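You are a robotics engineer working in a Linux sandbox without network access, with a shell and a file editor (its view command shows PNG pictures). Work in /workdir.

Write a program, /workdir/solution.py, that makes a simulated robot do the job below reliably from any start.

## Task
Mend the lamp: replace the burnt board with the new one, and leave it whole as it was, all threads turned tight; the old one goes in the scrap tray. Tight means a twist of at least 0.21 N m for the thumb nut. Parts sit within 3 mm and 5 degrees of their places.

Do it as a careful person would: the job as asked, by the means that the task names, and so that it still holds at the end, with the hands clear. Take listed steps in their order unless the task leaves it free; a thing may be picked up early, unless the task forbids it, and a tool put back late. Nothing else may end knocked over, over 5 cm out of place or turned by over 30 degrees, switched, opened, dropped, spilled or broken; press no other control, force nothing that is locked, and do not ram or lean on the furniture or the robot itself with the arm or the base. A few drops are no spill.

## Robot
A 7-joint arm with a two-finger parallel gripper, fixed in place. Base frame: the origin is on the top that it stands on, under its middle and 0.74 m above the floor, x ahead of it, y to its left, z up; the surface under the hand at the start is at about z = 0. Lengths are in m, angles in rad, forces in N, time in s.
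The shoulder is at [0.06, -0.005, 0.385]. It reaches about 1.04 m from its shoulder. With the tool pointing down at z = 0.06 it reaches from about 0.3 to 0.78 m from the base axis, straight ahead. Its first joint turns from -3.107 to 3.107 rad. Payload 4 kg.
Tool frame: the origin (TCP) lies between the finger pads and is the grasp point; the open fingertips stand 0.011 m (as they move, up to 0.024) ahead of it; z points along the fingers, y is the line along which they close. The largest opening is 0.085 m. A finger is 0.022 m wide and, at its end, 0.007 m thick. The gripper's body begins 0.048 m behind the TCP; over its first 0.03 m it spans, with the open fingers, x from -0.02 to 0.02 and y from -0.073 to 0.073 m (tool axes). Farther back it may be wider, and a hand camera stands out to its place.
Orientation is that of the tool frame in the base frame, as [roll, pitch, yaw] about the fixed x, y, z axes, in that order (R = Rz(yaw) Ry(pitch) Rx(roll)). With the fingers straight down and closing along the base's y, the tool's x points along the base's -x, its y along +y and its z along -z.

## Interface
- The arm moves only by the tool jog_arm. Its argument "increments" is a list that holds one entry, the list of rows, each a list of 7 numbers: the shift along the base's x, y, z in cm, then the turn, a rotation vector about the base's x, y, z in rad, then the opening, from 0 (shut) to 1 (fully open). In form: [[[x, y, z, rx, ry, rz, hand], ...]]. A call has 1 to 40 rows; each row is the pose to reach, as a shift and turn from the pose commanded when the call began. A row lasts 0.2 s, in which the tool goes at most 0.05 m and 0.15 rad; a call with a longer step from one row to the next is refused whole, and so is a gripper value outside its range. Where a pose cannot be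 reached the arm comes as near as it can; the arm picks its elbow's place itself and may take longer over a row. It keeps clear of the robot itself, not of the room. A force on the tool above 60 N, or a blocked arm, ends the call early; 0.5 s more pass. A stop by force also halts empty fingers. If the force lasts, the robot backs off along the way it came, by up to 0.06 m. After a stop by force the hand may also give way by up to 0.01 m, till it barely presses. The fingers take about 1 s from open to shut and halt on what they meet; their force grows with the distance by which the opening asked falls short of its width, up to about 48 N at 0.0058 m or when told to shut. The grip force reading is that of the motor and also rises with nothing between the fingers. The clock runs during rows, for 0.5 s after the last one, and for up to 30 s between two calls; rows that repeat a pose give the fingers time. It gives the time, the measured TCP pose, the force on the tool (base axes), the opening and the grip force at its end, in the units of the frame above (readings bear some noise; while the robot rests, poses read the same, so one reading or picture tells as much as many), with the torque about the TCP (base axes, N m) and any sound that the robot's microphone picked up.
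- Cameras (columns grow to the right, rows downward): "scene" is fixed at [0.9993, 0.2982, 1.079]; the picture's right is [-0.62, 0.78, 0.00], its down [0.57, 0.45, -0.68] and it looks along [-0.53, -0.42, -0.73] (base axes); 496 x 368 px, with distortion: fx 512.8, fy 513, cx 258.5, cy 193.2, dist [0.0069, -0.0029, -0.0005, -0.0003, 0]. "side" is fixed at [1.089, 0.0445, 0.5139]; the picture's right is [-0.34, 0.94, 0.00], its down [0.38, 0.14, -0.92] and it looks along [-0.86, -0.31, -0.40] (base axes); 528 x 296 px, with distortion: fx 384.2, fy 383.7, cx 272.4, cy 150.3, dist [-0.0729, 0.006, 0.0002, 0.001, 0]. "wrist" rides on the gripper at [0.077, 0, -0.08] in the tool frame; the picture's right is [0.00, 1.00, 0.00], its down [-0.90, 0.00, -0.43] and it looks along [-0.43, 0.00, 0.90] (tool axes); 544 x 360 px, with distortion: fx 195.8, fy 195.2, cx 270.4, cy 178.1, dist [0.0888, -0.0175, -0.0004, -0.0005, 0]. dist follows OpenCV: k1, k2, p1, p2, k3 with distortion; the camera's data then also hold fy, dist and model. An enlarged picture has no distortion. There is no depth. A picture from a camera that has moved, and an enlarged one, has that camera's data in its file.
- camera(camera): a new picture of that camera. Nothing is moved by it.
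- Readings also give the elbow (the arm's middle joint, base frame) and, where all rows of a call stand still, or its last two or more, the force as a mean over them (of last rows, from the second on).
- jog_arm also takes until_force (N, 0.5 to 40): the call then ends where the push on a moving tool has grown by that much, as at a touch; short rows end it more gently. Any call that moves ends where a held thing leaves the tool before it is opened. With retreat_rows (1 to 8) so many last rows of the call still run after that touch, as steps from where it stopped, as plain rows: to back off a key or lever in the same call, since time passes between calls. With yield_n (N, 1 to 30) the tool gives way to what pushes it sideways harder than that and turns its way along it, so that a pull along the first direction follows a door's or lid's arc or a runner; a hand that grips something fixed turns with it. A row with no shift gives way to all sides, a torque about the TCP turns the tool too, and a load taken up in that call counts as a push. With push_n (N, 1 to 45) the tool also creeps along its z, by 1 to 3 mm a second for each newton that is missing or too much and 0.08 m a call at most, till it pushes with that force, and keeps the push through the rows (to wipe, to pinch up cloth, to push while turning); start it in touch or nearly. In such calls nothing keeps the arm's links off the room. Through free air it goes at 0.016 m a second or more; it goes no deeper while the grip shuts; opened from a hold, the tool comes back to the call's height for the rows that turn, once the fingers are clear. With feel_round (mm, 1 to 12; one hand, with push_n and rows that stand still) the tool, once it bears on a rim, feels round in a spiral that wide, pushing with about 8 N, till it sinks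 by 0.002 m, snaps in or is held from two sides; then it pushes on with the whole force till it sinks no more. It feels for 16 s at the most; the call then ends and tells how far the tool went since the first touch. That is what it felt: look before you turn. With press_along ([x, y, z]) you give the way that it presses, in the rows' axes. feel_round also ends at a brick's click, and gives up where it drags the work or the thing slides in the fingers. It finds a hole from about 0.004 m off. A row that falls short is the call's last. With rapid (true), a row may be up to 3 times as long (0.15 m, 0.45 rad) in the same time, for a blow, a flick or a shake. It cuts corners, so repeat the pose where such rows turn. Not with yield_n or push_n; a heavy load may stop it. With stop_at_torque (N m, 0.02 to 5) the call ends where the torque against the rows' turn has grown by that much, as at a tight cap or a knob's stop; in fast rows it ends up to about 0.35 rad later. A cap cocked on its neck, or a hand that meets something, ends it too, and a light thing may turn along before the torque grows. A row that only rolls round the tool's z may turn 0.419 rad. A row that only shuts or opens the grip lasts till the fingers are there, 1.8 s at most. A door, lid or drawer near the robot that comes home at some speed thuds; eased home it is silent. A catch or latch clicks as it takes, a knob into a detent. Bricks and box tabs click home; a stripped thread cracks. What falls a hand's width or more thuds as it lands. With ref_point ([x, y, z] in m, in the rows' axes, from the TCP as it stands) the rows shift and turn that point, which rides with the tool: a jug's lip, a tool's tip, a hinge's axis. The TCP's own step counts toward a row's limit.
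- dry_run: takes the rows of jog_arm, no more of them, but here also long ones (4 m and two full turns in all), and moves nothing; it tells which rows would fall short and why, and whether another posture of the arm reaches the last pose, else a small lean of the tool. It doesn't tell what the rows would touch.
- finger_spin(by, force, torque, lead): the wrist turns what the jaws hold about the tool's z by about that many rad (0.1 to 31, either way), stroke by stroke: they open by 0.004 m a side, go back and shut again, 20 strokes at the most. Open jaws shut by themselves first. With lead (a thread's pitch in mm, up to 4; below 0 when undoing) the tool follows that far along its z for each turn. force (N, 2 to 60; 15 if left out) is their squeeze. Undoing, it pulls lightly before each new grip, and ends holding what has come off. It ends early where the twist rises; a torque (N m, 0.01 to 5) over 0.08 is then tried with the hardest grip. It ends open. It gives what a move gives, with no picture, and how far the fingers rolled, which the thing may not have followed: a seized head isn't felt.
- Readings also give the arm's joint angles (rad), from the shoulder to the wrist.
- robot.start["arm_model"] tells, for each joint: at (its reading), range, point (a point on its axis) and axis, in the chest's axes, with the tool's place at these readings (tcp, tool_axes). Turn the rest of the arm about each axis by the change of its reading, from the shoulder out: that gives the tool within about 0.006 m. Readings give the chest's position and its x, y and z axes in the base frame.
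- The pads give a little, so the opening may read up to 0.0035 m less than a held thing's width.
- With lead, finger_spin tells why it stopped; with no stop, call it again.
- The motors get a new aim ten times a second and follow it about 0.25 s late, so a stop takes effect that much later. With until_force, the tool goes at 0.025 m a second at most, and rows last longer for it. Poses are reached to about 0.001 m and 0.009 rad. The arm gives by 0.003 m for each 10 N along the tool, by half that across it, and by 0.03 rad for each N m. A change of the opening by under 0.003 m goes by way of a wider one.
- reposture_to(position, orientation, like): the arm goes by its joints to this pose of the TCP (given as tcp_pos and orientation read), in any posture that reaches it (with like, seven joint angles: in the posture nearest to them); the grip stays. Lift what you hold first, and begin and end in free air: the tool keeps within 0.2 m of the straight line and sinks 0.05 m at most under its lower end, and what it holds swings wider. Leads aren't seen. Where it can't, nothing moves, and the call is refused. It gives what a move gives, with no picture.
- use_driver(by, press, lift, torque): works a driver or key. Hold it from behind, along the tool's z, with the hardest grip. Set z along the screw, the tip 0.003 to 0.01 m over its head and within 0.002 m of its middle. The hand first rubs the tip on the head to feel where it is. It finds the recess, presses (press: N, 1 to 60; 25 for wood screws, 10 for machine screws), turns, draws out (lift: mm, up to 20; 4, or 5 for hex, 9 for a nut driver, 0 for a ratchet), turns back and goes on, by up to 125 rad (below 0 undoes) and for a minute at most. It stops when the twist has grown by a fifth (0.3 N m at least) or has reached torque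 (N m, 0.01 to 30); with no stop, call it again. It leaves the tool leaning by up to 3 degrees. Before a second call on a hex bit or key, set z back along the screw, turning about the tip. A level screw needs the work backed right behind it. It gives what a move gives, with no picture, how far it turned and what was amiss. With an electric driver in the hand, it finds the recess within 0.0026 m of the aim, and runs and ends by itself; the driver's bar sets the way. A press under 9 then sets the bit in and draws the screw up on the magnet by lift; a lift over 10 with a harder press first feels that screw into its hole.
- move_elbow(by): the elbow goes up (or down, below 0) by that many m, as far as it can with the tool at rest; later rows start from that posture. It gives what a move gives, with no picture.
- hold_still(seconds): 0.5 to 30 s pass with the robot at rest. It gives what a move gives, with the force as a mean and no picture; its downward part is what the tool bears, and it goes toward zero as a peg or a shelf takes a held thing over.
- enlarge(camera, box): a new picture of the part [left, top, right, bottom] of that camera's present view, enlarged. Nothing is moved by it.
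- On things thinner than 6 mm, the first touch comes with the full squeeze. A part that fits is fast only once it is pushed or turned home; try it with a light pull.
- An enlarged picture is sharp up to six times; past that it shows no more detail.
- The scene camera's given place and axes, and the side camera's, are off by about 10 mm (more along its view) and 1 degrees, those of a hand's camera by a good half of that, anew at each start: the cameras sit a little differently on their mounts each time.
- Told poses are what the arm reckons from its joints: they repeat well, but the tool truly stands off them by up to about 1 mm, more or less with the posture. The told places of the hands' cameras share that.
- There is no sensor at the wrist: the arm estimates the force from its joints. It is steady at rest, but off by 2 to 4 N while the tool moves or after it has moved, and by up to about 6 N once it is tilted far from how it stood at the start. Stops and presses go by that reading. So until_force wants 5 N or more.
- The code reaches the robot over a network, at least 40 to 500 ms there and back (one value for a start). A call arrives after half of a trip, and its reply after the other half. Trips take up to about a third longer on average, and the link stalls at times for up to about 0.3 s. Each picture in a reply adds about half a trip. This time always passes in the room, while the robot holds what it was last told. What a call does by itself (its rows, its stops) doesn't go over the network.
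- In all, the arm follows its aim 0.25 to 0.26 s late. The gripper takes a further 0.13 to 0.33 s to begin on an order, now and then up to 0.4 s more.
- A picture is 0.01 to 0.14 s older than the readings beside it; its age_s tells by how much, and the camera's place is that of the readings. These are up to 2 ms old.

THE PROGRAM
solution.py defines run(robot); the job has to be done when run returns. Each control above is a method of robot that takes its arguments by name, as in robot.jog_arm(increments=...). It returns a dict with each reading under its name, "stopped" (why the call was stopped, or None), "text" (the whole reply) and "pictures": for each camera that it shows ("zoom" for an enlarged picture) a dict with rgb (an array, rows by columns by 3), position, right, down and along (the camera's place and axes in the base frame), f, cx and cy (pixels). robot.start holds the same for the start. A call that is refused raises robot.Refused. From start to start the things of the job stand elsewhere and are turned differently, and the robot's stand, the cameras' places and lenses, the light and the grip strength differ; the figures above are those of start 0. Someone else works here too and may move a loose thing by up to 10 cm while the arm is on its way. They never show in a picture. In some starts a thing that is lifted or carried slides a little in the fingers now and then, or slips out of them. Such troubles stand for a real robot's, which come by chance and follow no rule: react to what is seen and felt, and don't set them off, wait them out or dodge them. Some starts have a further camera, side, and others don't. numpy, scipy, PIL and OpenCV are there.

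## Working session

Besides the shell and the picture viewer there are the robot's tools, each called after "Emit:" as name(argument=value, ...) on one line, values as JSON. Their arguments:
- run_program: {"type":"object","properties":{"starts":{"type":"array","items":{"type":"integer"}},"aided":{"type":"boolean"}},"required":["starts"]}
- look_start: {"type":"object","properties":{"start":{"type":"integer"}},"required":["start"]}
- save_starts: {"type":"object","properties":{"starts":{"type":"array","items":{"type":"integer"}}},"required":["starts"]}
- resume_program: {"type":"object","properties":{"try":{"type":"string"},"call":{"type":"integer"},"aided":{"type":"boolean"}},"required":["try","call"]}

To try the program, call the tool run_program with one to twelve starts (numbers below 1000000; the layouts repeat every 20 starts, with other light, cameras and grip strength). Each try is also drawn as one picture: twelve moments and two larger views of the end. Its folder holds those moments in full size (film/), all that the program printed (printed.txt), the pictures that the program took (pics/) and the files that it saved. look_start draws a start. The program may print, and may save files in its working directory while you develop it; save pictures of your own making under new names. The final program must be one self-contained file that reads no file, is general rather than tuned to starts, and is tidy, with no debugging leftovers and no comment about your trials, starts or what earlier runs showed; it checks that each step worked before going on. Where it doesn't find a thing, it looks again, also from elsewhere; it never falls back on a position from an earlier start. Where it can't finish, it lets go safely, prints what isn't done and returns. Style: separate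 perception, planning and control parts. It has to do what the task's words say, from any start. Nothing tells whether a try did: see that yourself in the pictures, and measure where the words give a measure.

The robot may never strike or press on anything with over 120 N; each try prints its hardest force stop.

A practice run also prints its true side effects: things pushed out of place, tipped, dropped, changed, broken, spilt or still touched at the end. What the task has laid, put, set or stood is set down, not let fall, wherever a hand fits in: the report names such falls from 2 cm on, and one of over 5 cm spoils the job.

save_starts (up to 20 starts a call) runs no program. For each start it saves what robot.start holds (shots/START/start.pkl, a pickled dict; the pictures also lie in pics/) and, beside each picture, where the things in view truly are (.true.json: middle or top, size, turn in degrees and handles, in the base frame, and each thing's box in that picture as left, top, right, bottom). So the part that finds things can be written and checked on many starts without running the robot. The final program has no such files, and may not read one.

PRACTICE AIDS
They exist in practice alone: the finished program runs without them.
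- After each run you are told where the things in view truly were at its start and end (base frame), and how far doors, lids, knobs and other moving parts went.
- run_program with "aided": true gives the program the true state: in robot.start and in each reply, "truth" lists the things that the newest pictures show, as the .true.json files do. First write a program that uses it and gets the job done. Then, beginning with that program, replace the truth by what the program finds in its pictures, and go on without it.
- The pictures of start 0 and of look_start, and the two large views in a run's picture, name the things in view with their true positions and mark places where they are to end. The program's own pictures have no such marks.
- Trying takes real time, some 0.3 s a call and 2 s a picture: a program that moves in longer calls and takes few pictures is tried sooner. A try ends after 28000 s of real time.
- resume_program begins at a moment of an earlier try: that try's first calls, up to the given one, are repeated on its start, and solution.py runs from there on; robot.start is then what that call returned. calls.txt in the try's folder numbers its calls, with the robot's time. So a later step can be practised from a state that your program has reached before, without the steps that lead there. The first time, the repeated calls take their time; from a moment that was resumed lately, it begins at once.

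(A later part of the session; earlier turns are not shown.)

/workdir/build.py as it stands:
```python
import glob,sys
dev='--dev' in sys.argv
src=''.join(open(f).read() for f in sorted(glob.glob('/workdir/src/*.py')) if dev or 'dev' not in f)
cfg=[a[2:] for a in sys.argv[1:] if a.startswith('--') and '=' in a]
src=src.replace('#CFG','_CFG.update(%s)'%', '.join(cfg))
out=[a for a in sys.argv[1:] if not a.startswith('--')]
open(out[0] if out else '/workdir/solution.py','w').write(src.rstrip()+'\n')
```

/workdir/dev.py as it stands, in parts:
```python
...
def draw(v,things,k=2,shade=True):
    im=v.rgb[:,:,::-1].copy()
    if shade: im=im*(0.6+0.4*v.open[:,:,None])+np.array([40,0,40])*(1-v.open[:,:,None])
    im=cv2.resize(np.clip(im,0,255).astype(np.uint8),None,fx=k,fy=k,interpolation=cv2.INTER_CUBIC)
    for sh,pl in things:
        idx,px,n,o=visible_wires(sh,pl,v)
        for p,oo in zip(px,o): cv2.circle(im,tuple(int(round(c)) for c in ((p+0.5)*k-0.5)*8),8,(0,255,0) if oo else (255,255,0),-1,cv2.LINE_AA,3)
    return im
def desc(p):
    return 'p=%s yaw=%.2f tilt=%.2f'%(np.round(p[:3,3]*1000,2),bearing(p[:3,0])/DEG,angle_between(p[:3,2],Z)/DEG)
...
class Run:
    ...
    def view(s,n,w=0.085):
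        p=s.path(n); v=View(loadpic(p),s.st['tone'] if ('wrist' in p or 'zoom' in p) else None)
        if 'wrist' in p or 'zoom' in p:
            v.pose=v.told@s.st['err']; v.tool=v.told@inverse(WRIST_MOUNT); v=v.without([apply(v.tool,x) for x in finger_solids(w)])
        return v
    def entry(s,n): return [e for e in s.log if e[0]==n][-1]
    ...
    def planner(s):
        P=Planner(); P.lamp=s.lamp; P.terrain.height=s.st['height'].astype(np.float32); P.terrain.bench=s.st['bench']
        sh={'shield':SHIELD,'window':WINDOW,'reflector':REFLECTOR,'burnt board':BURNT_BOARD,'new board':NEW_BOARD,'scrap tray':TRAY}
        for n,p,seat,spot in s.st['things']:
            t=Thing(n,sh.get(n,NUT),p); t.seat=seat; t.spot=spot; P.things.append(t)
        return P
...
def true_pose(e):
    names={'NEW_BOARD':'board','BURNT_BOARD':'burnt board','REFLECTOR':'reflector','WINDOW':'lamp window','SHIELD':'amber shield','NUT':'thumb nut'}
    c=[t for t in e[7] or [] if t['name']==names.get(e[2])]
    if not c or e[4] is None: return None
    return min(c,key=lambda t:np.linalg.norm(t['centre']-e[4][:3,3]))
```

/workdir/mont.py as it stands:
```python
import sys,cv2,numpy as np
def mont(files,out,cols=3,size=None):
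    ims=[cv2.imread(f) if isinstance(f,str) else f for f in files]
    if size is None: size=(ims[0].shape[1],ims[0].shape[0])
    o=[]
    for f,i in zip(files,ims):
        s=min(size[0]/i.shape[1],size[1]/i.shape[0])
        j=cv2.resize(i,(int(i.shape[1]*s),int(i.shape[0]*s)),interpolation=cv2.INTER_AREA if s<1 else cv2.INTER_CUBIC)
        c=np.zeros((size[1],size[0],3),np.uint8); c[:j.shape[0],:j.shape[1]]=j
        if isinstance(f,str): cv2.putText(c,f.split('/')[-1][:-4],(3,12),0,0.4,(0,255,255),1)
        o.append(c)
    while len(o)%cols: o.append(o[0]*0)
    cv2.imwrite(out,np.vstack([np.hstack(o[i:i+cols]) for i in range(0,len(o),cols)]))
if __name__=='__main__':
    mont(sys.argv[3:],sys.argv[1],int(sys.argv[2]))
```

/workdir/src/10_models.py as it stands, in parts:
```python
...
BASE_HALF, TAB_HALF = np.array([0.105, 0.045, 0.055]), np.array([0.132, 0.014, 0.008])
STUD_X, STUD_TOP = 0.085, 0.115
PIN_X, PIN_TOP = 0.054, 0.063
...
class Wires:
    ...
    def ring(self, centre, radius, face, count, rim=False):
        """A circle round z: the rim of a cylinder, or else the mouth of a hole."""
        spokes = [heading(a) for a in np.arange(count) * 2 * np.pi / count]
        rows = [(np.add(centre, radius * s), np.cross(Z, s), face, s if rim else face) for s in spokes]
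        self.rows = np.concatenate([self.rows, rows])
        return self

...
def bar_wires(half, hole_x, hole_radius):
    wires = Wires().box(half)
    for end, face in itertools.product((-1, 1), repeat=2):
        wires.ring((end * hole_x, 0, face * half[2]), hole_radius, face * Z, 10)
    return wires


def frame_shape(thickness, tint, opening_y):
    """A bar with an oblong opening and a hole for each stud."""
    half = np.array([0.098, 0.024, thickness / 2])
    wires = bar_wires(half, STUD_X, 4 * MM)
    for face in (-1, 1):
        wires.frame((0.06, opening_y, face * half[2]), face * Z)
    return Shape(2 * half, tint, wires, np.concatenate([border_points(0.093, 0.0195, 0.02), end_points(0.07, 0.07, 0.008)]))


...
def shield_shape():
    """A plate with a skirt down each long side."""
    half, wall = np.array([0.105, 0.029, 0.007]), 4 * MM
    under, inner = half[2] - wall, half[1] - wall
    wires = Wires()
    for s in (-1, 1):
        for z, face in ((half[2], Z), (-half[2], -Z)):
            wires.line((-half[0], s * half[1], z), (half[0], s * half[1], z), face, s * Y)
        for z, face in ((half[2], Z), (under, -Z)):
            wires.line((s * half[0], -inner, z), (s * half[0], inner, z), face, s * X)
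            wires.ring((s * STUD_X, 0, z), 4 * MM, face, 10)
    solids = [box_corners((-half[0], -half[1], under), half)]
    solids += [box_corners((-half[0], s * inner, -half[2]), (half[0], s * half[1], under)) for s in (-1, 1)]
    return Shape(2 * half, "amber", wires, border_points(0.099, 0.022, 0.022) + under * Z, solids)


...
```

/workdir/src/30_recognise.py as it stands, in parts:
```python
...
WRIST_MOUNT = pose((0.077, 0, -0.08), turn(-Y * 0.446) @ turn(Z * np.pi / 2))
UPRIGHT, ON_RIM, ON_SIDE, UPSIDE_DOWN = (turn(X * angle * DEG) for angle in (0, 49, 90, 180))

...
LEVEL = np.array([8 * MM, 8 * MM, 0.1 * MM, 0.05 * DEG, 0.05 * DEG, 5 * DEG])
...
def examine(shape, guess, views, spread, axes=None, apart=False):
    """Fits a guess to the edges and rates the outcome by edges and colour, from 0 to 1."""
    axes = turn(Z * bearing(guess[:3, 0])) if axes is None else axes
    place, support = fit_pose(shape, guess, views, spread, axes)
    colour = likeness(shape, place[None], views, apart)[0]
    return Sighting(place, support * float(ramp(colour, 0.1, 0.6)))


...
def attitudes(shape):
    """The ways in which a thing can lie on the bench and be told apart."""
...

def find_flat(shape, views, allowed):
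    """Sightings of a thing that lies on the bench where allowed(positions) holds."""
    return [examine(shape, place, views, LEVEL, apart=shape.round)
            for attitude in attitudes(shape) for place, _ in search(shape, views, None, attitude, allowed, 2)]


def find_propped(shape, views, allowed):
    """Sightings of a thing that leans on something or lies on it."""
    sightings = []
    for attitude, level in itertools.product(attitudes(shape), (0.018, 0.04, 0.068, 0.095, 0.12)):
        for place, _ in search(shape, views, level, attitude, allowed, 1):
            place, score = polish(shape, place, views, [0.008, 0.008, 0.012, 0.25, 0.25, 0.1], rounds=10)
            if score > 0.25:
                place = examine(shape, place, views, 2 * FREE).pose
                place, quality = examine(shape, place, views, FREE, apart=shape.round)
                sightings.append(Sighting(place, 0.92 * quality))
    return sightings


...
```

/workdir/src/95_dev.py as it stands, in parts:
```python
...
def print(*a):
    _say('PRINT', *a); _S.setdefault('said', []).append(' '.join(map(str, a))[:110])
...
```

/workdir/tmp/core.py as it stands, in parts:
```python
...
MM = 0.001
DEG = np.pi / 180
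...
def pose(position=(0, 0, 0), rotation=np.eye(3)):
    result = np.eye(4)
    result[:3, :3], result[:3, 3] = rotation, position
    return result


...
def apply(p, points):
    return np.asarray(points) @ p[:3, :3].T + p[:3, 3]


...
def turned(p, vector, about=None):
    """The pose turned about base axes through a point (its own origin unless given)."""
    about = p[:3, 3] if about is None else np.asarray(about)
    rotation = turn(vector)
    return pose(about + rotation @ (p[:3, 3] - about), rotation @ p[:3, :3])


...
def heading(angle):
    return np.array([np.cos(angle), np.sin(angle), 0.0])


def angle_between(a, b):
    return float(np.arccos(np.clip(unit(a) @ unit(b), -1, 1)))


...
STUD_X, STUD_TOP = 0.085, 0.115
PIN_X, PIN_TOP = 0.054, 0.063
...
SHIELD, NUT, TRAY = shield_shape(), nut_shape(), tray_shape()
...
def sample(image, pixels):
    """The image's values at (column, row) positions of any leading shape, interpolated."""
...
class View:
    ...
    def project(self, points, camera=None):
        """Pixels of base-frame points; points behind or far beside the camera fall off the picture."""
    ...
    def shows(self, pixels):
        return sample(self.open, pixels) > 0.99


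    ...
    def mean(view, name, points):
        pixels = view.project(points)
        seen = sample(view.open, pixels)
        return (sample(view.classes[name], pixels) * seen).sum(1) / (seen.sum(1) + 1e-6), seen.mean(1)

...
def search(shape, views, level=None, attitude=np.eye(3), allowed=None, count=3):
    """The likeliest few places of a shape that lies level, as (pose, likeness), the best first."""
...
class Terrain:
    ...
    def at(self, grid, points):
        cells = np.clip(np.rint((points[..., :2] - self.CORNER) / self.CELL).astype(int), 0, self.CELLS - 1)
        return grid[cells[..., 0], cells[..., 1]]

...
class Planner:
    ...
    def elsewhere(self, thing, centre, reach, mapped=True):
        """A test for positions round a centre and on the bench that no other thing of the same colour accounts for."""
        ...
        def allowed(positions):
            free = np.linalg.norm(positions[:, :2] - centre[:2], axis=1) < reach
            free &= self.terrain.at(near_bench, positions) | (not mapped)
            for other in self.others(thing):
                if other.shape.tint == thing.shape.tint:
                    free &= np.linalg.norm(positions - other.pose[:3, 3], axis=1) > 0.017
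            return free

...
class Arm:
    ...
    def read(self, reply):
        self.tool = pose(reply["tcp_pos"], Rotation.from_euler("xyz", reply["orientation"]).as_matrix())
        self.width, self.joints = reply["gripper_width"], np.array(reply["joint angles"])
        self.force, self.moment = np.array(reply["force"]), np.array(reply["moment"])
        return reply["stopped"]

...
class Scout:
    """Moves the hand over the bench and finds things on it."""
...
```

```bash
cd /workdir && cat src/20_vision.py; cat t18.py
```

```text
# ======================================================================================
# Perception: pictures and edge fitting
# ======================================================================================

def sample(image, pixels):
    """The image's values at (column, row) positions of any leading shape, interpolated."""
    flat = np.nan_to_num(pixels.reshape(-1, 2), nan=-1.0).astype(np.float32)
    count = len(flat)
    grid = np.resize(flat, (count // 1024 + 1, 1024, 2))
    values = cv2.remap(image, grid, None, cv2.INTER_LINEAR, borderMode=cv2.BORDER_CONSTANT)
    return values.reshape(-1, *image.shape[2:])[:count].reshape(pixels.shape[:-1] + image.shape[2:])


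class View:
    """One picture with its camera. told is the camera's pose as reported, pose the best estimate.

    Edges are sought in steps of grain pixels, so that a close-up is searched about as far as a plain picture.
    """

    def __init__(self, picture, tone=None):
        self.rgb = picture["rgb"].astype(np.float32)
        self.shades = 220 * np.sqrt(self.rgb / 128 + 0.08)
        self.tone = bench_tone(self.rgb) if tone is None else tone
        self.classes = {name: image.astype(np.float32) for name, image in colour_classes(self.rgb, self.tone).items()}
        self.focal = np.array([picture["f"], picture.get("fy", picture["f"])])
        self.centre = np.array([picture["cx"], picture["cy"]])
        self.dist = np.array(picture.get("dist", np.zeros(5)), float)
        axes = np.array([picture["right"], picture["down"], picture["along"]]).T
        self.told = pose(picture["position"], Rotation.from_matrix(axes).as_matrix())
        self.pose = self.told
        self.grain = max(1.0, self.focal[0] / 300)
        self.open = np.ones(self.rgb.shape[:2], np.float32)

    def project(self, points, camera=None):
        """Pixels of base-frame points; points behind or far beside the camera fall off the picture."""
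        camera = self.pose if camera is None else camera
        local = (np.asarray(points) - camera[:3, 3]) @ camera[:3, :3]
        depth = np.maximum(local[..., 2], 1e-3)
        x, y = local[..., 0] / depth, local[..., 1] / depth
        square = np.minimum(x * x + y * y, 3.0)
        k1, k2, p1, p2, k3 = self.dist
        radial = 1 + square * (k1 + square * (k2 + square * k3))
        u = x * radial + 2 * p1 * x * y + p2 * (square + 2 * x * x)
        v = y * radial + p1 * (square + 2 * y * y) + 2 * p2 * x * y
        pixels = np.clip(np.stack([u, v], -1) * self.focal + self.centre, -5000, 5000)
        return np.where(local[..., 2:] > 1e-3, pixels, -5000.0)

    def rays(self, pixels):
        """Directions, in the base frame, in which these pixels look."""
        matrix = np.array([[self.focal[0], 0, self.centre[0]], [0, self.focal[1], self.centre[1]], [0, 0, 1]])
        flat = cv2.undistortPoints(np.asarray(pixels, float).reshape(-1, 1, 2), matrix, self.dist)[:, 0]
        return np.column_stack([flat, np.ones(len(flat))]) @ self.pose[:3, :3].T

    def on_level(self, pixels, z):
        """Where the pixels' rays reach a height."""
        rays, eye = self.rays(pixels), self.pose[:3, 3]
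        return eye + rays * ((z - eye[2]) / np.minimum(rays[:, 2], -1e-3))[:, None]

    def paint(self, solids):
        """The mask of convex solids, given by their corners in the base frame."""
        mask = np.zeros(self.rgb.shape[:2], np.uint8)
        for corners in solids:
            pairs = np.array(list(itertools.combinations(corners, 2))) if len(corners) <= 16 else None
            points = corners if pairs is None else np.concatenate([corners, pairs.mean(1)])
            ahead = (points - self.pose[:3, 3]) @ self.pose[:3, 2] > 5 * MM
            if ahead.sum() >= 3:
                hull = cv2.convexHull(np.round(self.project(points[ahead]) * 8).astype(np.int32))
                cv2.fillConvexPoly(mask, hull, 1, shift=3)
        return mask

    def without(self, solids):
        """The same view with these solids masked out."""
        view = copy.copy(self)
        view.open = self.open * (1 - cv2.dilate(self.paint(solids), np.ones((7, 7), np.uint8)))
        return view

    def shows(self, pixels):
        return sample(self.open, pixels) > 0.99


# The mix of red, green and blue that rises from a part's surroundings into the part.
TINT_MIX = {"amber": (1, -0.3, -0.7), "copper": (1, -0.2, -0.8), "blue": (-1, 0.2, 0.8), "red": (1, -0.8, -0.2)}


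def visible_wires(shape, place, view, camera=None):
    """The wire points that face the camera: their indices, pixels, normals and whether they are outline.

    The normals lie in the picture; on the outline they point away from the part.
    """
    camera = view.pose if camera is None else camera
    points, tangents, faces, others = shape.wires.transpose(1, 0, 2)
    sight = apply(inverse(place), camera[:3, 3]) - points
    sight /= np.linalg.norm(sight, axis=1, keepdims=True)
    facing, other_facing = (sight * faces).sum(1), (sight * others).sum(1)
    outline = (facing > 0) != (other_facing > 0)
    visible = outline | (np.minimum(facing, other_facing) > 0.25)
    if shape.round:
        run = (NUT_NECK - points[:, 2]) / (sight[:, 2] + 1e-9)
        under_head = np.linalg.norm((points + run[:, None] * sight)[:, :2], axis=1) < NUT_HEAD + 1 * MM
        visible &= ~((points[:, 2] < NUT_NECK - 1 * MM) & (run > 0) & under_head)
    index = np.flatnonzero(visible)
    pixels, along, out = (view.project(apply(place, points[index] + step), camera)
                          for step in (0, MM * tangents[index], MM * (faces + others)[index]))
    along -= pixels
    normals = along[:, ::-1] * (1, -1) / np.maximum(np.linalg.norm(along, axis=1, keepdims=True), 1e-6)
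    normals *= np.where(((out - pixels) * normals).sum(1) < 0, -1, 1)[:, None]
    shown = view.shows(pixels + 2 * normals) & view.shows(pixels - 2 * normals)
    return index[shown], pixels[shown], normals[shown], outline[index][shown]


def search_edges(view, shape, pixels, normals, outline, reach):
    """For each wire point, the offset (in grains) along its normal to the likeliest edge, and that edge's contrast."""
    step = 0.5
    offsets = np.arange(-reach - 1, reach + 1.01, step)
    spots = pixels[:, None] + view.grain * offsets[None, :, None] * normals[:, None]
    colours = sample(view.shades, spots)
    slope = colours[:, 2:] - colours[:, :-2]
    contrast = np.linalg.norm(slope, axis=2)
    if shape.tint in TINT_MIX and shape is not BURNT_BOARD:
        inward = -slope @ np.array(TINT_MIX[shape.tint], np.float32)
        contrast = np.where(outline[:, None], contrast * np.clip(0.25 + 3 * inward / (contrast + 2), 0.25, 1), contrast)
    shown = view.shows(spots)
    contrast = contrast * (shown[:, 2:] & shown[:, :-2])
    before, middle, after = contrast[:, :-2], contrast[:, 1:-1], contrast[:, 2:]
    offsets = offsets[2:-2]
    peaks = np.sqrt(middle) * ((middle >= before) & (middle >= after)) * np.exp(-0.5 * (offsets / reach) ** 2)
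    rows, best = np.arange(len(pixels)), peaks.argmax(1)
    a, b, c = before[rows, best], middle[rows, best], after[rows, best]
    fine = np.clip(0.5 * (a - c) / np.minimum(a - 2 * b + c, -1e-3), -0.5, 0.5)
    return offsets[best] + step * fine, b * (peaks[rows, best] > 0)


def wire_weights(shape, index, outline):
    """What each wire point counts among the edges that run along a part and among those across it."""
    along = np.abs(shape.wires[index, 1, 0]) > 0.75
    return np.column_stack([along, ~along]) * np.where(outline, 1.0, 0.3)[:, None]


def edge_support(items):
    """How well wire models lie on edges, from 0 to 1; items lists (view, camera pose, shape, shape's pose).

    The few edges that run across a part count as much as the many that run along it.
    """
    hits, counts = np.zeros(2), np.zeros(2)
    for view, camera, shape, place in items:
        index, pixels, normals, outline = visible_wires(shape, place, view, camera)
        if len(index):
            offset, contrast = search_edges(view, shape, pixels, normals, outline, 2)
            above_grain = ramp(contrast * sample(view.shades, pixels).mean(1) / 220, 3, 7)
            weights = wire_weights(shape, index, outline)
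            hits, counts = hits + (ramp(np.abs(offset), 1.4, 0.6) * above_grain) @ weights, counts + weights.sum(0)
    return float(np.sqrt(np.prod(hits / np.maximum(counts, 4))))


def fit_edges(scene, spread, reaches):
    """Finds the parameters that lay the wire models on the pictures' edges.

    scene(parameters) lists (view, camera pose, shape, shape's pose); the parameters start at zero and
    are expected within spread. Returns them with the support that the edges give them.
    """
    spread, scaled = np.asarray(spread, float), np.zeros(len(spread))
    for reach in reaches:
        matches = []
        for number, (view, camera, shape, place) in enumerate(scene(scaled * spread)):
            index, pixels, normals, outline = visible_wires(shape, place, view, camera)
            if len(index):
                offset, contrast = search_edges(view, shape, pixels, normals, outline, reach)
                weight = ramp(contrast, 3, 15) * np.where(outline, 1.0, 0.4)
                normals = normals / view.grain
                matches.append((number, shape.wires[index, 0], normals, (pixels * normals).sum(1) + offset, weight))
        if not matches:
            break

        def misfit(values):
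            items = scene(values * spread)
            return np.concatenate([(items[n][0].project(apply(items[n][3], points), items[n][1]) * normals).sum(1) - goal
                                   for n, points, normals, goal, _ in matches])

        weights = np.concatenate([match[4] for match in matches])
        residual = misfit(scaled)
        slopes = np.stack([(misfit(scaled + 1e-3 * e) - residual) / 1e-3 for e in np.eye(len(scaled))], 1)
        change = np.zeros(len(scaled))
        for softness in np.geomspace(reach, max(0.25 * reach, 0.4), 5):
            trust = weights / (1 + ((residual + slopes @ change) / softness) ** 2) ** 2
            weighted = slopes * trust[:, None]
            change = -np.linalg.solve(weighted.T @ slopes + np.eye(len(scaled)), weighted.T @ residual + scaled)
        scaled = scaled + change
    return scaled * spread, edge_support(scene(scaled * spread))


def edge_scores(shape, place, others, views):
    """A quick rating of many poses close to one pose, by the contrast across their wires."""
    sums, counts = np.zeros((len(others), 2)), np.zeros(2)
    for view in views:
        index, _, normals, outline = visible_wires(shape, place, view)
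        if len(index):
            pixels = view.project(apply_all(others, shape.wires[index, 0]))
            inner, outer = (pixels + side * view.grain * normals for side in (-1.2, 1.2))
            contrast = np.linalg.norm(sample(view.shades, inner) - sample(view.shades, outer), axis=2)
            contrast *= view.shows(inner) & view.shows(outer)
            weights = wire_weights(shape, index, outline)
            sums, counts = sums + (contrast / (contrast + 15)) @ weights, counts + weights.sum(0)
    return np.sqrt(np.prod(sums / np.maximum(counts, 7), axis=1))


def fit_pose(shape, guess, views, spread, axes):
    """Refines a thing's pose; spread says how far it may shift along and turn about the axes.

    Where the plain fit is weak, it is started again from the best of many poses round it.
    """
    def fit(start, reaches):
        twist, support = fit_edges(lambda t: [(v, v.pose, shape, moved(start, t, axes)) for v in views], spread, reaches)
        return moved(start, twist, axes), support

    place, support = fit(guess, (6, 4, 3, 2, 2))
    if support < 0.9:
        scatter = spread * ((1, 1, 1, 1, 1, 0) if shape.round else (2, 0.05, 1.3, 0.3, 1.7, 0.05))
        twists = np.random.default_rng(0).normal(size=(2500, 6)) * scatter
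        others = moved_all(place, twists, axes)
        scores = edge_scores(shape, place, others, views)
        for _ in range(3):
            best = scores.argmax()
            other, other_support = fit(others[best], (3, 2, 2))
            if other_support > support + 0.03:
                place, support = other, other_support
            scores[np.linalg.norm((twists - twists[best]) * (1, 1, 1, 0.05, 0.05, 0.05), axis=1) < 3 * MM] = 0
    return place, support


def calibrate(views, guess):
    """The closed lamp's pose and the wrist camera's error on its mount, from views all round it.

    Returns them with the support that the edges give them.
    """
    def fit(lamp):
        def unpack(values):
            return moved(lamp, np.r_[values[:3], 0, 0, values[3]], np.eye(3)), pose(values[4:7], turn(values[7:]))

        def scene(values):
            place, error = unpack(values)
            things = [(SHIELD, place @ pose(Z * SEAT_HEIGHT[SHIELD]))]
            things += [(NUT, place @ pose((s * STUD_X, 0, SEAT_HEIGHT[NUT]))) for s in (-1, 1)]
            return [(view, view.told @ error, *thing) for view in views for thing in things]

        spread = [0.02, 0.02, 0.3 * MM, 5 * DEG] + [6 * MM] * 3 + [0.7 * DEG] * 3
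        values, support = fit_edges(scene, spread, (12, 10, 8, 6, 4, 3, 2, 2, 1.5))
        return (*unpack(values), support)

    return max((fit(guess @ pose(X * shift)) for shift in np.arange(-3, 4) * 0.012), key=lambda result: result[2])


from dev import *
# replay sightings: t18.py run:call ...
for a in sys.argv[1:]:
    r,n=a.split(':'); n=int(n); R=Run(r); e=R.entry(n); info=e[3]; P=R.planner(); T={t.name:t for t in P.things}
    for nm,p,lost in info['things']: T[nm].pose,T[nm].lost=p,lost
    th=T[info['name']]; th.handled=True
    rows=[l.split() for l in open(R.dir+'/calls.txt') if l.split()[-1] in('camera','enlarge') and int(l.split()[0])<=n]
    kind=rows[-1][-1]; calls=[int(x[0]) for x in rows if x[-1]==kind][-info['views']:]
    S=Scout.__new__(Scout); S.plan=P; views=[R.view(c) for c in calls]; t=time.time()
    f=S.sightings(th,views,P.elsewhere(th,e[4][:3,3],0.1 if kind=='enlarge' else 0.6))
    print(a,'%.0fs'%(time.time()-t),[(desc(p),round(q,2)) for p,q in f[:5]])
```

```bash
cd /workdir && cat t9.py; python3 t9.py 020_start26:249 019_start31:543 019_start27:495 019_start25:544
```

```text
from dev import *
# usage: t9.py run:call run:call ...
ims=[];cache={}
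for a in sys.argv[1:]:
    r,n=a.split(':'); n=int(n)
    R=cache.setdefault(r,None) or Run(r); cache[r]=R
    try: im=R.show(n)
    except IndexError: im=draw(R.view(n),[],1)
    cv2.putText(im,a,(5,20),0,0.6,(0,255,255),1); ims.append(im)
c=4 if len(ims)>9 else 3 if len(ims)>4 else 2
mont(ims,'tmp/m.png',c,(476,320) if c==4 else (620,410))
```

View /workdir/tmp/m.png

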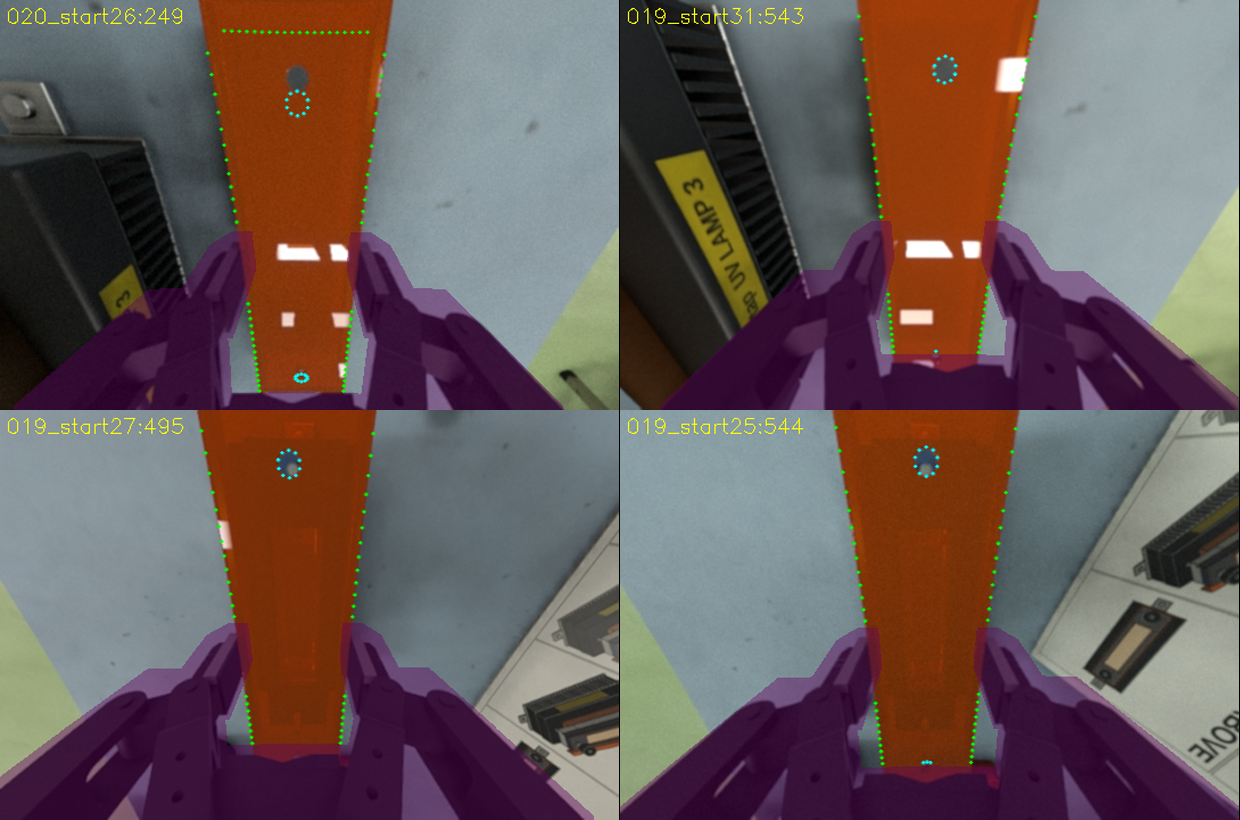

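```bash
cd /workdir && cat > t19.py <<'E'
from dev import *
# hole radius estimate: edge offsets at ring points of in-hand fits
res=collections.defaultdict(list)
for r in sorted(glob.glob('runs/019_*')+glob.glob('runs/020_*'))[::2]:
    R=Run(r.split('/')[1])
    for e in R.log:
        if e[1]!='find_in_hand' or e[2] not in('SHIELD','WINDOW','REFLECTOR','NEW_BOARD'): continue
        sh=getattr(core,e[2]); v=R.view(e[0],e[6]); p=e[4]
        hx=PIN_X if 'BOARD' in e[2] else STUD_X
        cs=[apply(p,np.array([s*hx,0,sh.half[2]])) for s in(-1,1)]
        s=int(np.argmin([np.linalg.norm(c-v.pose[:3,3]) for c in cs])); c=np.array([(2*s-1)*hx,0,sh.half[2]])
        rad=np.arange(1.5,6.01,0.1)*MM; ang=np.arange(16)*np.pi/8
        pts=c+rad[None,:,None]*np.array([heading(a) for a in ang])[:,None,:]
        px=v.project(apply(p,pts))
        if not v.shows(px).all(): continue
        col=sample(v.shades,px); g=np.linalg.norm(col[:,4:]-col[:,:-4],axis=2)
        rr=rad[2:-2][g.argmax(1)]; res[e[2]].append((np.median(rr)*1000,rr[[4,12]].mean()*1000,rr[[0,8]].mean()*1000,g.max(1).mean()))
for k,v in res.items(): print(k,len(v),np.median(v,0).round(2),np.std(v,0).round(2))
E
python3 t19.py
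```

```text
SHIELD 44 [ 3.8   3.85  3.8  44.75] [ 0.42  0.53  0.41 12.67]
WINDOW 44 [ 3.75  3.63  3.8  59.54] [ 0.52  0.62  0.43 12.5 ]
REFLECTOR 43 [ 3.85  3.9   3.9  81.02] [ 0.11  0.31  0.28 19.69]
NEW_BOARD 31 [ 3.2   3.15  3.3  52.95] [ 0.29  0.53  0.48 23.02]
```

```bash
cd /workdir && cat bench.py; cat bench2.py | head -40
```

```text
from dev import *
import multiprocessing as mp
def collect(r):
    R=Run(r); out=[]; seen_false=False
    for e in R.log:
        if e[1] not in('confirm','find_in_hand'): continue
        t=true_pose(e)
        if t is None or np.linalg.norm(t['centre']-e[3][:3,3])>0.012 or (t.get('tilt') or 0)>20: continue
        out.append((e,t))
    return R,out[:60]
def work(r):
    R,items=collect(r); res=[]; rng=np.random.default_rng(0)
    for e,t in items:
        sh=getattr(core,e[2]); v=R.view(e[0],e[6]); g=e[3]
        if e[1]=='confirm' and angle_between(g[:3,2],Z)>0.01 and not sh.round: g=flat_pose(*g[:2,3],t['centre'][2],bearing(g[:3,0]))
        row=[r,e[0],e[1],e[2]]
        for k in range(2):
            if e[1]=='confirm':
                gg=g if k==0 else moved(g,np.r_[rng.uniform(-1,1,2)*((4,4) if sh.round else (15,3))*MM,0,0,0,rng.uniform(-2,2)*DEG],g[:3,:3])
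                s=confirm(sh,gg,[v],not(sh.round and g[2,3]>0.114))
            else:
                gg=g if k==0 else moved(g,np.r_[rng.uniform(-1,1)*(4 if sh.round else 10)*MM,0,rng.uniform(-4,0)*MM,0,rng.uniform(-6,6)*DEG,0],v.tool[:3,:3])
                s=find_in_hand(sh,gg,v,v.tool)
            row+=[s.quality,np.linalg.norm(s.pose[:3,3]-t['centre'])*1000+(0 if sh.round else abs(angle_between(s.pose[:3,2],Z)/DEG-(t.get('tilt') or 0)))]
        neg=moved(g,np.r_[0.05*(1 if sh.round else 1.2),0.0 if k else 0.0,0,0,0,0],g[:3,:3])
        row.append(confirm(sh,neg,[v],True).quality if e[1]=='confirm' else 0)
        res.append(row)
    return res
if __name__=='__main__':
    runs=sys.argv[1:] or ['014_start%d'%s for s in (0,2,3,4,5,6,8,9,16)]
    with mp.Pool(2) as p: res=sum(p.map(work,runs),[])
    pickle.dump(res,open('tmp/bench.pkl','wb'))
    for key in sorted({(r[2],r[3]) for r in res}):
        a=np.array([r[4:] for r in res if (r[2],r[3])==key])
        print('%-13s%-12s n%3d q min/10/50 %s err 50/90/max %s | pert q10 %.2f bad %d | neg max %.2f'%(*key,len(a),np.percentile(a[:,0],[0,10,50]).round(2),np.percentile(a[:,1],[50,90,100]).round(1),np.percentile(a[:,2],10),((a[:,3]>4)|(a[:,2]<.5)).sum(),a[:,4].max()))
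    print(' '.join('%s:%d(%s q%.2f e%.1f)'%(r[0][4:],r[1],r[3][:3],r[4],r[5]) for r in res if r[4]<0.6 or r[5]>4)[:1500])
from dev import *
import multiprocessing as mp
from bench import collect
def work(r):
    R,items=collect(r); res=[]
    for e,t in items:
        if e[1]!='confirm': continue
        sh=getattr(core,e[2]); v=R.view(e[0],e[6]); g=flat_pose(*e[4][:2,3],t['centre'][2],bearing(e[4][:3,0]))
        row=[r,e[2]]
        for k in range(3):
            v.shades=[220*np.sqrt(v.rgb/128+0.08),v.rgb*0.85+110,(v.rgb/128)**1.5*85+135][k].astype(np.float32)
            a=examine(sh,g,[v],LEVEL); b=examine(sh,g,[v],FREE)
            row+=[a.quality,b.quality-a.quality,(b.pose[2,3]-g[2,3])*1000,angle_between(b.pose[:3,2],Z)/DEG,np.linalg.norm(a.pose[:2,3]-t['centre'][:2])*1000]
        res.append(row)
    return res
if __name__=='__main__':
    runs=['019_start%d'%s for s in (20,21,23,24,25,27,30,31,33,36)]
    with mp.Pool(2) as p: res=sum(p.map(work,runs),[])
    for key in sorted({r[1] for r in res}):
        a=np.array([r[2:] for r in res if r[1]==key]).reshape(-1,3,5)
        for k in range(3):
            b=a[:,k]; print('%-12s v%d n%3d q min/10/50 %s gain max %.2f dz %.2f+-%.2f max %.1f tilt90 %.1f xy 50/90/max %s'%(key,k,len(b),np.percentile(b[:,0],[0,10,50]).round(2),b[:,1].max(),b[:,2].mean(),b[:,2].std(),abs(b[:,2]).max(),np.percentile(b[:,3],90),np.percentile(b[:,4],[50,90,100]).round(1)))
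```

```bash
cd /workdir && sed -i "s/return R,out\[:60\]/return R,[o for o in out if o[0][2]!='NUT'][:60]/" bench.py && RUNS="019_start25 019_start27 019_start31 020_start26 020_start28 020_start52 020_start34 020_start37" && time python3 bench.py $RUNS && python3 - <<'E'
p='src/10_models.py'; s=open(p).read()
s=s.replace("wires.ring((end * hole_x, 0, face * half[2]), hole_radius, face * Z, 10)","wires.ring((end * hole_x, 0, face * half[2]), hole_radius, face * Z, 20)")
s=s.replace("wires = bar_wires(half, STUD_X, 4 * MM)","wires = bar_wires(half, STUD_X, STUD_HOLE)")
s=s.replace("wires.ring((s * STUD_X, 0, z), 4 * MM, face, 10)","wires.ring((s * STUD_X, 0, z), STUD_HOLE, face, 24)")
s=s.replace("STUD_X, STUD_TOP = 0.085, 0.115","STUD_X, STUD_TOP, STUD_HOLE = 0.085, 0.115, 3.8 * MM")
open(p,'w').write(s)
E
python3 bench.py $RUNS
```

```text
confirm      BURNT_BOARD  n 26 q min/10/50 [0.61 0.7  0.83] err 50/90/max [1.2 1.8 3.2] | pert q10 0.70 bad 0 | neg max 0.69
confirm      NEW_BOARD    n 42 q min/10/50 [0.65 0.81 0.89] err 50/90/max [ 1.1  4.8 11.6] | pert q10 0.80 bad 2 | neg max 0.66
confirm      REFLECTOR    n 48 q min/10/50 [0.76 0.78 0.86] err 50/90/max [1.  2.  4.6] | pert q10 0.78 bad 0 | neg max 0.90
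confirm      SHIELD       n 56 q min/10/50 [0.75 0.82 0.94] err 50/90/max [1.  1.6 2. ] | pert q10 0.82 bad 0 | neg max 0.94
confirm      WINDOW       n 48 q min/10/50 [0.84 0.88 0.94] err 50/90/max [0.9 1.3 1.9] | pert q10 0.89 bad 0 | neg max 0.92
find_in_hand BURNT_BOARD  n 18 q min/10/50 [0.73 0.77 0.83] err 50/90/max [2.  3.  3.7] | pert q10 0.77 bad 0 | neg max 0.00
find_in_hand NEW_BOARD    n 26 q min/10/50 [0.77 0.83 0.87] err 50/90/max [2.4 3.7 6.7] | pert q10 0.78 bad 3 | neg max 0.00
find_in_hand REFLECTOR    n 32 q min/10/50 [0.74 0.8  0.87] err 50/90/max [1.6 2.  2.3] | pert q10 0.81 bad 0 | neg max 0.00
find_in_hand SHIELD       n 32 q min/10/50 [0.51 0.61 0.69] err 50/90/max [1.5 2.1 8.5] | pert q10 0.61 bad 6 | neg max 0.00
find_in_hand WINDOW       n 32 q min/10/50 [0.85 0.87 0.93] err 50/90/max [1.1 1.8 1.9] | pert q10 0.86 bad 0 | neg max 0.00
start25:352(NEW q0.79 e11.6) start25:383(NEW q0.87 e6.7) start25:386(NEW q0.84 e5.7) start25:421(NEW q0.83 e6.0) start25:445(NEW q0.84 e5.7) start25:449(NEW q0.88 e5.1) start25:469(NEW q0.84 e5.1) start31:361(REF q0.92 e4.6) start31:546(SHI q0.57 e1.5) start26:246(SHI q0.70 e5.0) start26:249(SHI q0.51 e8.5) start28:248(SHI q0.56 e0.8)
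confirm      BURNT_BOARD  n 26 q min/10/50 [0.62 0.69 0.81] err 50/90/max [1.2 1.7 3.1] | pert q10 0.69 bad 0 | neg max 0.68
confirm      NEW_BOARD    n 42 q min/10/50 [0.68 0.78 0.87] err 50/90/max [ 1.1  2.3 11.6] | pert q10 0.73 bad 1 | neg max 0.67
confirm      REFLECTOR    n 48 q min/10/50 [0.75 0.79 0.86] err 50/90/max [1.  2.  4.5] | pert q10 0.78 bad 0 | neg max 0.88
confirm      SHIELD       n 56 q min/10/50 [0.75 0.79 0.91] err 50/90/max [1.  1.6 2. ] | pert q10 0.79 bad 0 | neg max 0.91
confirm      WINDOW       n 48 q min/10/50 [0.83 0.87 0.92] err 50/90/max [0.9 1.4 1.9] | pert q10 0.88 bad 0 | neg max 0.94
find_in_hand BURNT_BOARD  n 18 q min/10/50 [0.72 0.78 0.84] err 50/90/max [1.7 3.1 3.9] | pert q10 0.76 bad 0 | neg max 0.00
find_in_hand NEW_BOARD    n 26 q min/10/50 [0.79 0.81 0.84] err 50/90/max [2.1 3.5 5.5] | pert q10 0.80 bad 2 | neg max 0.00
find_in_hand REFLECTOR    n 32 q min/10/50 [0.74 0.81 0.86] err 50/90/max [1.6 2.1 2.3] | pert q10 0.80 bad 0 | neg max 0.00
find_in_hand SHIELD       n 32 q min/10/50 [0.75 0.8  0.94] err 50/90/max [1.4 1.7 2.2] | pert q10 0.75 bad 3 | neg max 0.00
find_in_hand WINDOW       n 32 q min/10/50 [0.85 0.86 0.94] err 50/90/max [1.2 1.7 1.9] | pert q10 0.86 bad 0 | neg max 0.00
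start25:352(NEW q0.77 e11.6) start25:383(NEW q0.82 e4.5) start25:386(NEW q0.82 e5.5) start25:421(NEW q0.82 e5.7) start31:361(REF q0.91 e4.5)
real	0m55.707s
user	1m38.183s
sys	0m8.889s
```

```bash
cd /workdir && cat > bench3.py <<'E'
from dev import *
import multiprocessing as mp
# replay all 'sightings' of a kind: bench3.py KIND runs...
def work(a):
    r,n=a; R=Run(r); e=R.entry(n); info=e[3]; P=R.planner(); T={t.name:t for t in P.things}
    for nm,p,lost in info['things']: T[nm].pose,T[nm].lost=p,lost
    th=T[info['name']]; th.handled=True
    rows=[l.split() for l in open(R.dir+'/calls.txt') if l.split()[-1] in('camera','enlarge') and int(l.split()[0])<=n]
    kind=rows[-1][-1]; calls=[int(x[0]) for x in rows if x[-1]==kind][-info['views']:]
    S=Scout.__new__(Scout); S.plan=P; views=[R.view(c) for c in calls]; t=time.time()
    f=S.sightings(th,views,P.elsewhere(th,e[4][:3,3],0.1 if kind=='enlarge' else 0.6))
    out=[]
    for p,q in f[:4]:
        tp=true_pose((*e[:4],p,*e[5:])); out.append('t%.0f q%.2f d%.1f'%(angle_between(p[:3,2],Z)/DEG,q,np.linalg.norm(p[:3,3]-tp['centre'])*1000 if tp else -1))
    tp=true_pose((*e[:4],f[0].pose,*e[5:])) if f else None
    return '%s:%d %s %.0fs true %s | '%(r,n,kind[:3],time.time()-t,tp and tp.get('tilt'))+' | '.join(out)
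if __name__=='__main__':
    jobs=[]
    for r in sys.argv[2:]:
        try: R=Run(r)
        except Exception: continue
        jobs+=[(r,e[0]) for e in R.log if e[1]=='sightings' and e[2]==sys.argv[1] and e[4] is not None and isinstance(e[3],dict) and 'things' in e[3]]
    with mp.Pool(2) as p:
        for l in p.imap(work,jobs): print(l)
E
python3 - <<'E'
p='src/30_recognise.py'; s=open(p).read()
s=s.replace("(0, 49, 90, 180))","(0, 53, 90, 180))")
old=s[s.index('def find_flat'):s.index('def find_propped')]
new='''def find_flat(shape, views, allowed):
    """Sightings of a thing that lies on the bench where allowed(positions) holds.

    Colour does not tell which way a tipped nut points, so its edges are tried all round.
    """
    sightings = []
    for attitude in attitudes(shape):
        tipped = shape.round and abs(attitude[2, 2]) < 0.9
        for place, _ in search(shape, views, None, attitude, allowed, 2):
            guesses = [turned(place, Z * angle, apply(place, 3 * MM * Z)) for angle in np.arange(12 if tipped else 1) * np.pi / 6]
            spread = LEVEL * (1, 1, 1, 1, 1, 2 if tipped else 1)
            sightings.append(max((examine(shape, guess, views, spread, apart=shape.round) for guess in guesses),
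                                 key=lambda sighting: sighting.quality))
    return sightings


'''
s=s.replace(old,new); open(p,'w').write(s)
E
cd /workdir; time python3 bench3.py NUT $(cd runs; ls -d 019_* 020_*)
```

```text
019_start23:135 cam 9s true 0 | t0 q0.97 d0.4 | t53 q0.81 d3.6 | t90 q0.62 d11.5 | t180 q0.58 d0.3
019_start23:147 enl 10s true 0 | t0 q0.86 d0.5 | t53 q0.76 d3.8 | t53 q0.76 d3.6 | t90 q0.65 d5.5
019_start31:160 cam 15s true 0 | t2 q0.86 d1.5 | t154 q0.61 d9.5 | t125 q0.53 d8.0 | t134 q0.51 d9.7
019_start31:171 enl 14s true 0 | t1 q0.90 d2.3 | t4 q0.83 d2.5 | t3 q0.83 d2.4 | t175 q0.64 d9.2
019_start31:197 cam 4s true 0 | t90 q0.89 d449.7 | t2 q0.88 d1.8 | t90 q0.47 d116.8 | t180 q0.35 d131.6
019_start31:208 enl 14s true 0 | t2 q0.96 d2.4 | t4 q0.88 d2.5 | t4 q0.86 d2.5 | t51 q0.69 d5.2
019_start38:165 cam 16s true 90 | t90 q0.84 d0.5 | t85 q0.84 d3.2 | t85 q0.83 d3.0 | t53 q0.75 d6.1
019_start38:177 enl 21s true 0 | t53 q0.51 d223.1 | t79 q0.46 d224.6 | t90 q0.46 d230.0 | t90 q0.44 d231.8
020_start39:130 cam 20s true 180 | t180 q0.82 d0.6 | t178 q0.74 d1.4 | t0 q0.71 d0.3 | t53 q0.68 d3.3
020_start39:142 enl 21s true 180 | t180 q0.75 d0.5 | t176 q0.73 d1.1 | t178 q0.72 d0.8 | t53 q0.59 d3.9
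020_start39:570 cam 8s true 53 | t53 q0.92 d0.6 | t0 q0.84 d3.6 | t180 q0.65 d2.5 | t90 q0.58 d2.0
020_start39:582 enl 27s true 53 | t53 q0.80 d0.6 | t53 q0.80 d0.6 | t24 q0.64 d3.7 | t15 q0.64 d3.4
020_start39:624 cam 7s true 53 | t53 q0.87 d0.5 | t0 q0.56 d4.1 | t90 q0.53 d6.4 | t180 q0.49 d4.3
020_start39:636 enl 26s true 53 | t54 q0.82 d1.8 | t55 q0.82 d1.9 | t54 q0.81 d1.9 | t53 q0.77 d0.6
real	1m55.285s
user	3m12.679s
sys	0m21.155s
```

```bash
cd /workdir && python3 - <<'E'
from dev import *
ims=[]
for r,n in (('019_start38',177),('019_start31',197)):
    R=Run(r); e=R.entry(n); info=e[3]; P=R.planner(); T={t.name:t for t in P.things}
    for nm,p,lost in info['things']: T[nm].pose,T[nm].lost=p,lost
    th=T[info['name']]; th.handled=True
    rows=[l.split() for l in open(R.dir+'/calls.txt') if l.split()[-1] in('camera','enlarge') and int(l.split()[0])<=n]
    kind=rows[-1][-1]; calls=[int(x[0]) for x in rows if x[-1]==kind][-info['views']:]
    S=Scout.__new__(Scout); S.plan=P; views=[R.view(c) for c in calls]
    f=S.sightings(th,views,P.elsewhere(th,e[4][:3,3],0.1 if kind=='enlarge' else 0.6))
    print(desc(f[0].pose),P.terrain.at(P.terrain.height,f[0].pose[:3,3]),[(t['name'],t['centre']) for t in e[7] if 'bottle' in t['name']])
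    ims+=[draw(v,[(NUT,f[0].pose)],1) for v in views]
mont(ims,'tmp/m.png',3,(544,360))
E
```

```text
p=[202.48 -71.89  12.49] yaw=-127.57 tilt=53.03 0.0 [('full ink bottle', [0.17, -0.05, 0.084])]
p=[-156.58  374.69   13.85] yaw=158.90 tilt=90.00 0.0 [('full ink bottle', [0.73, 0.05, 0.084])]
```

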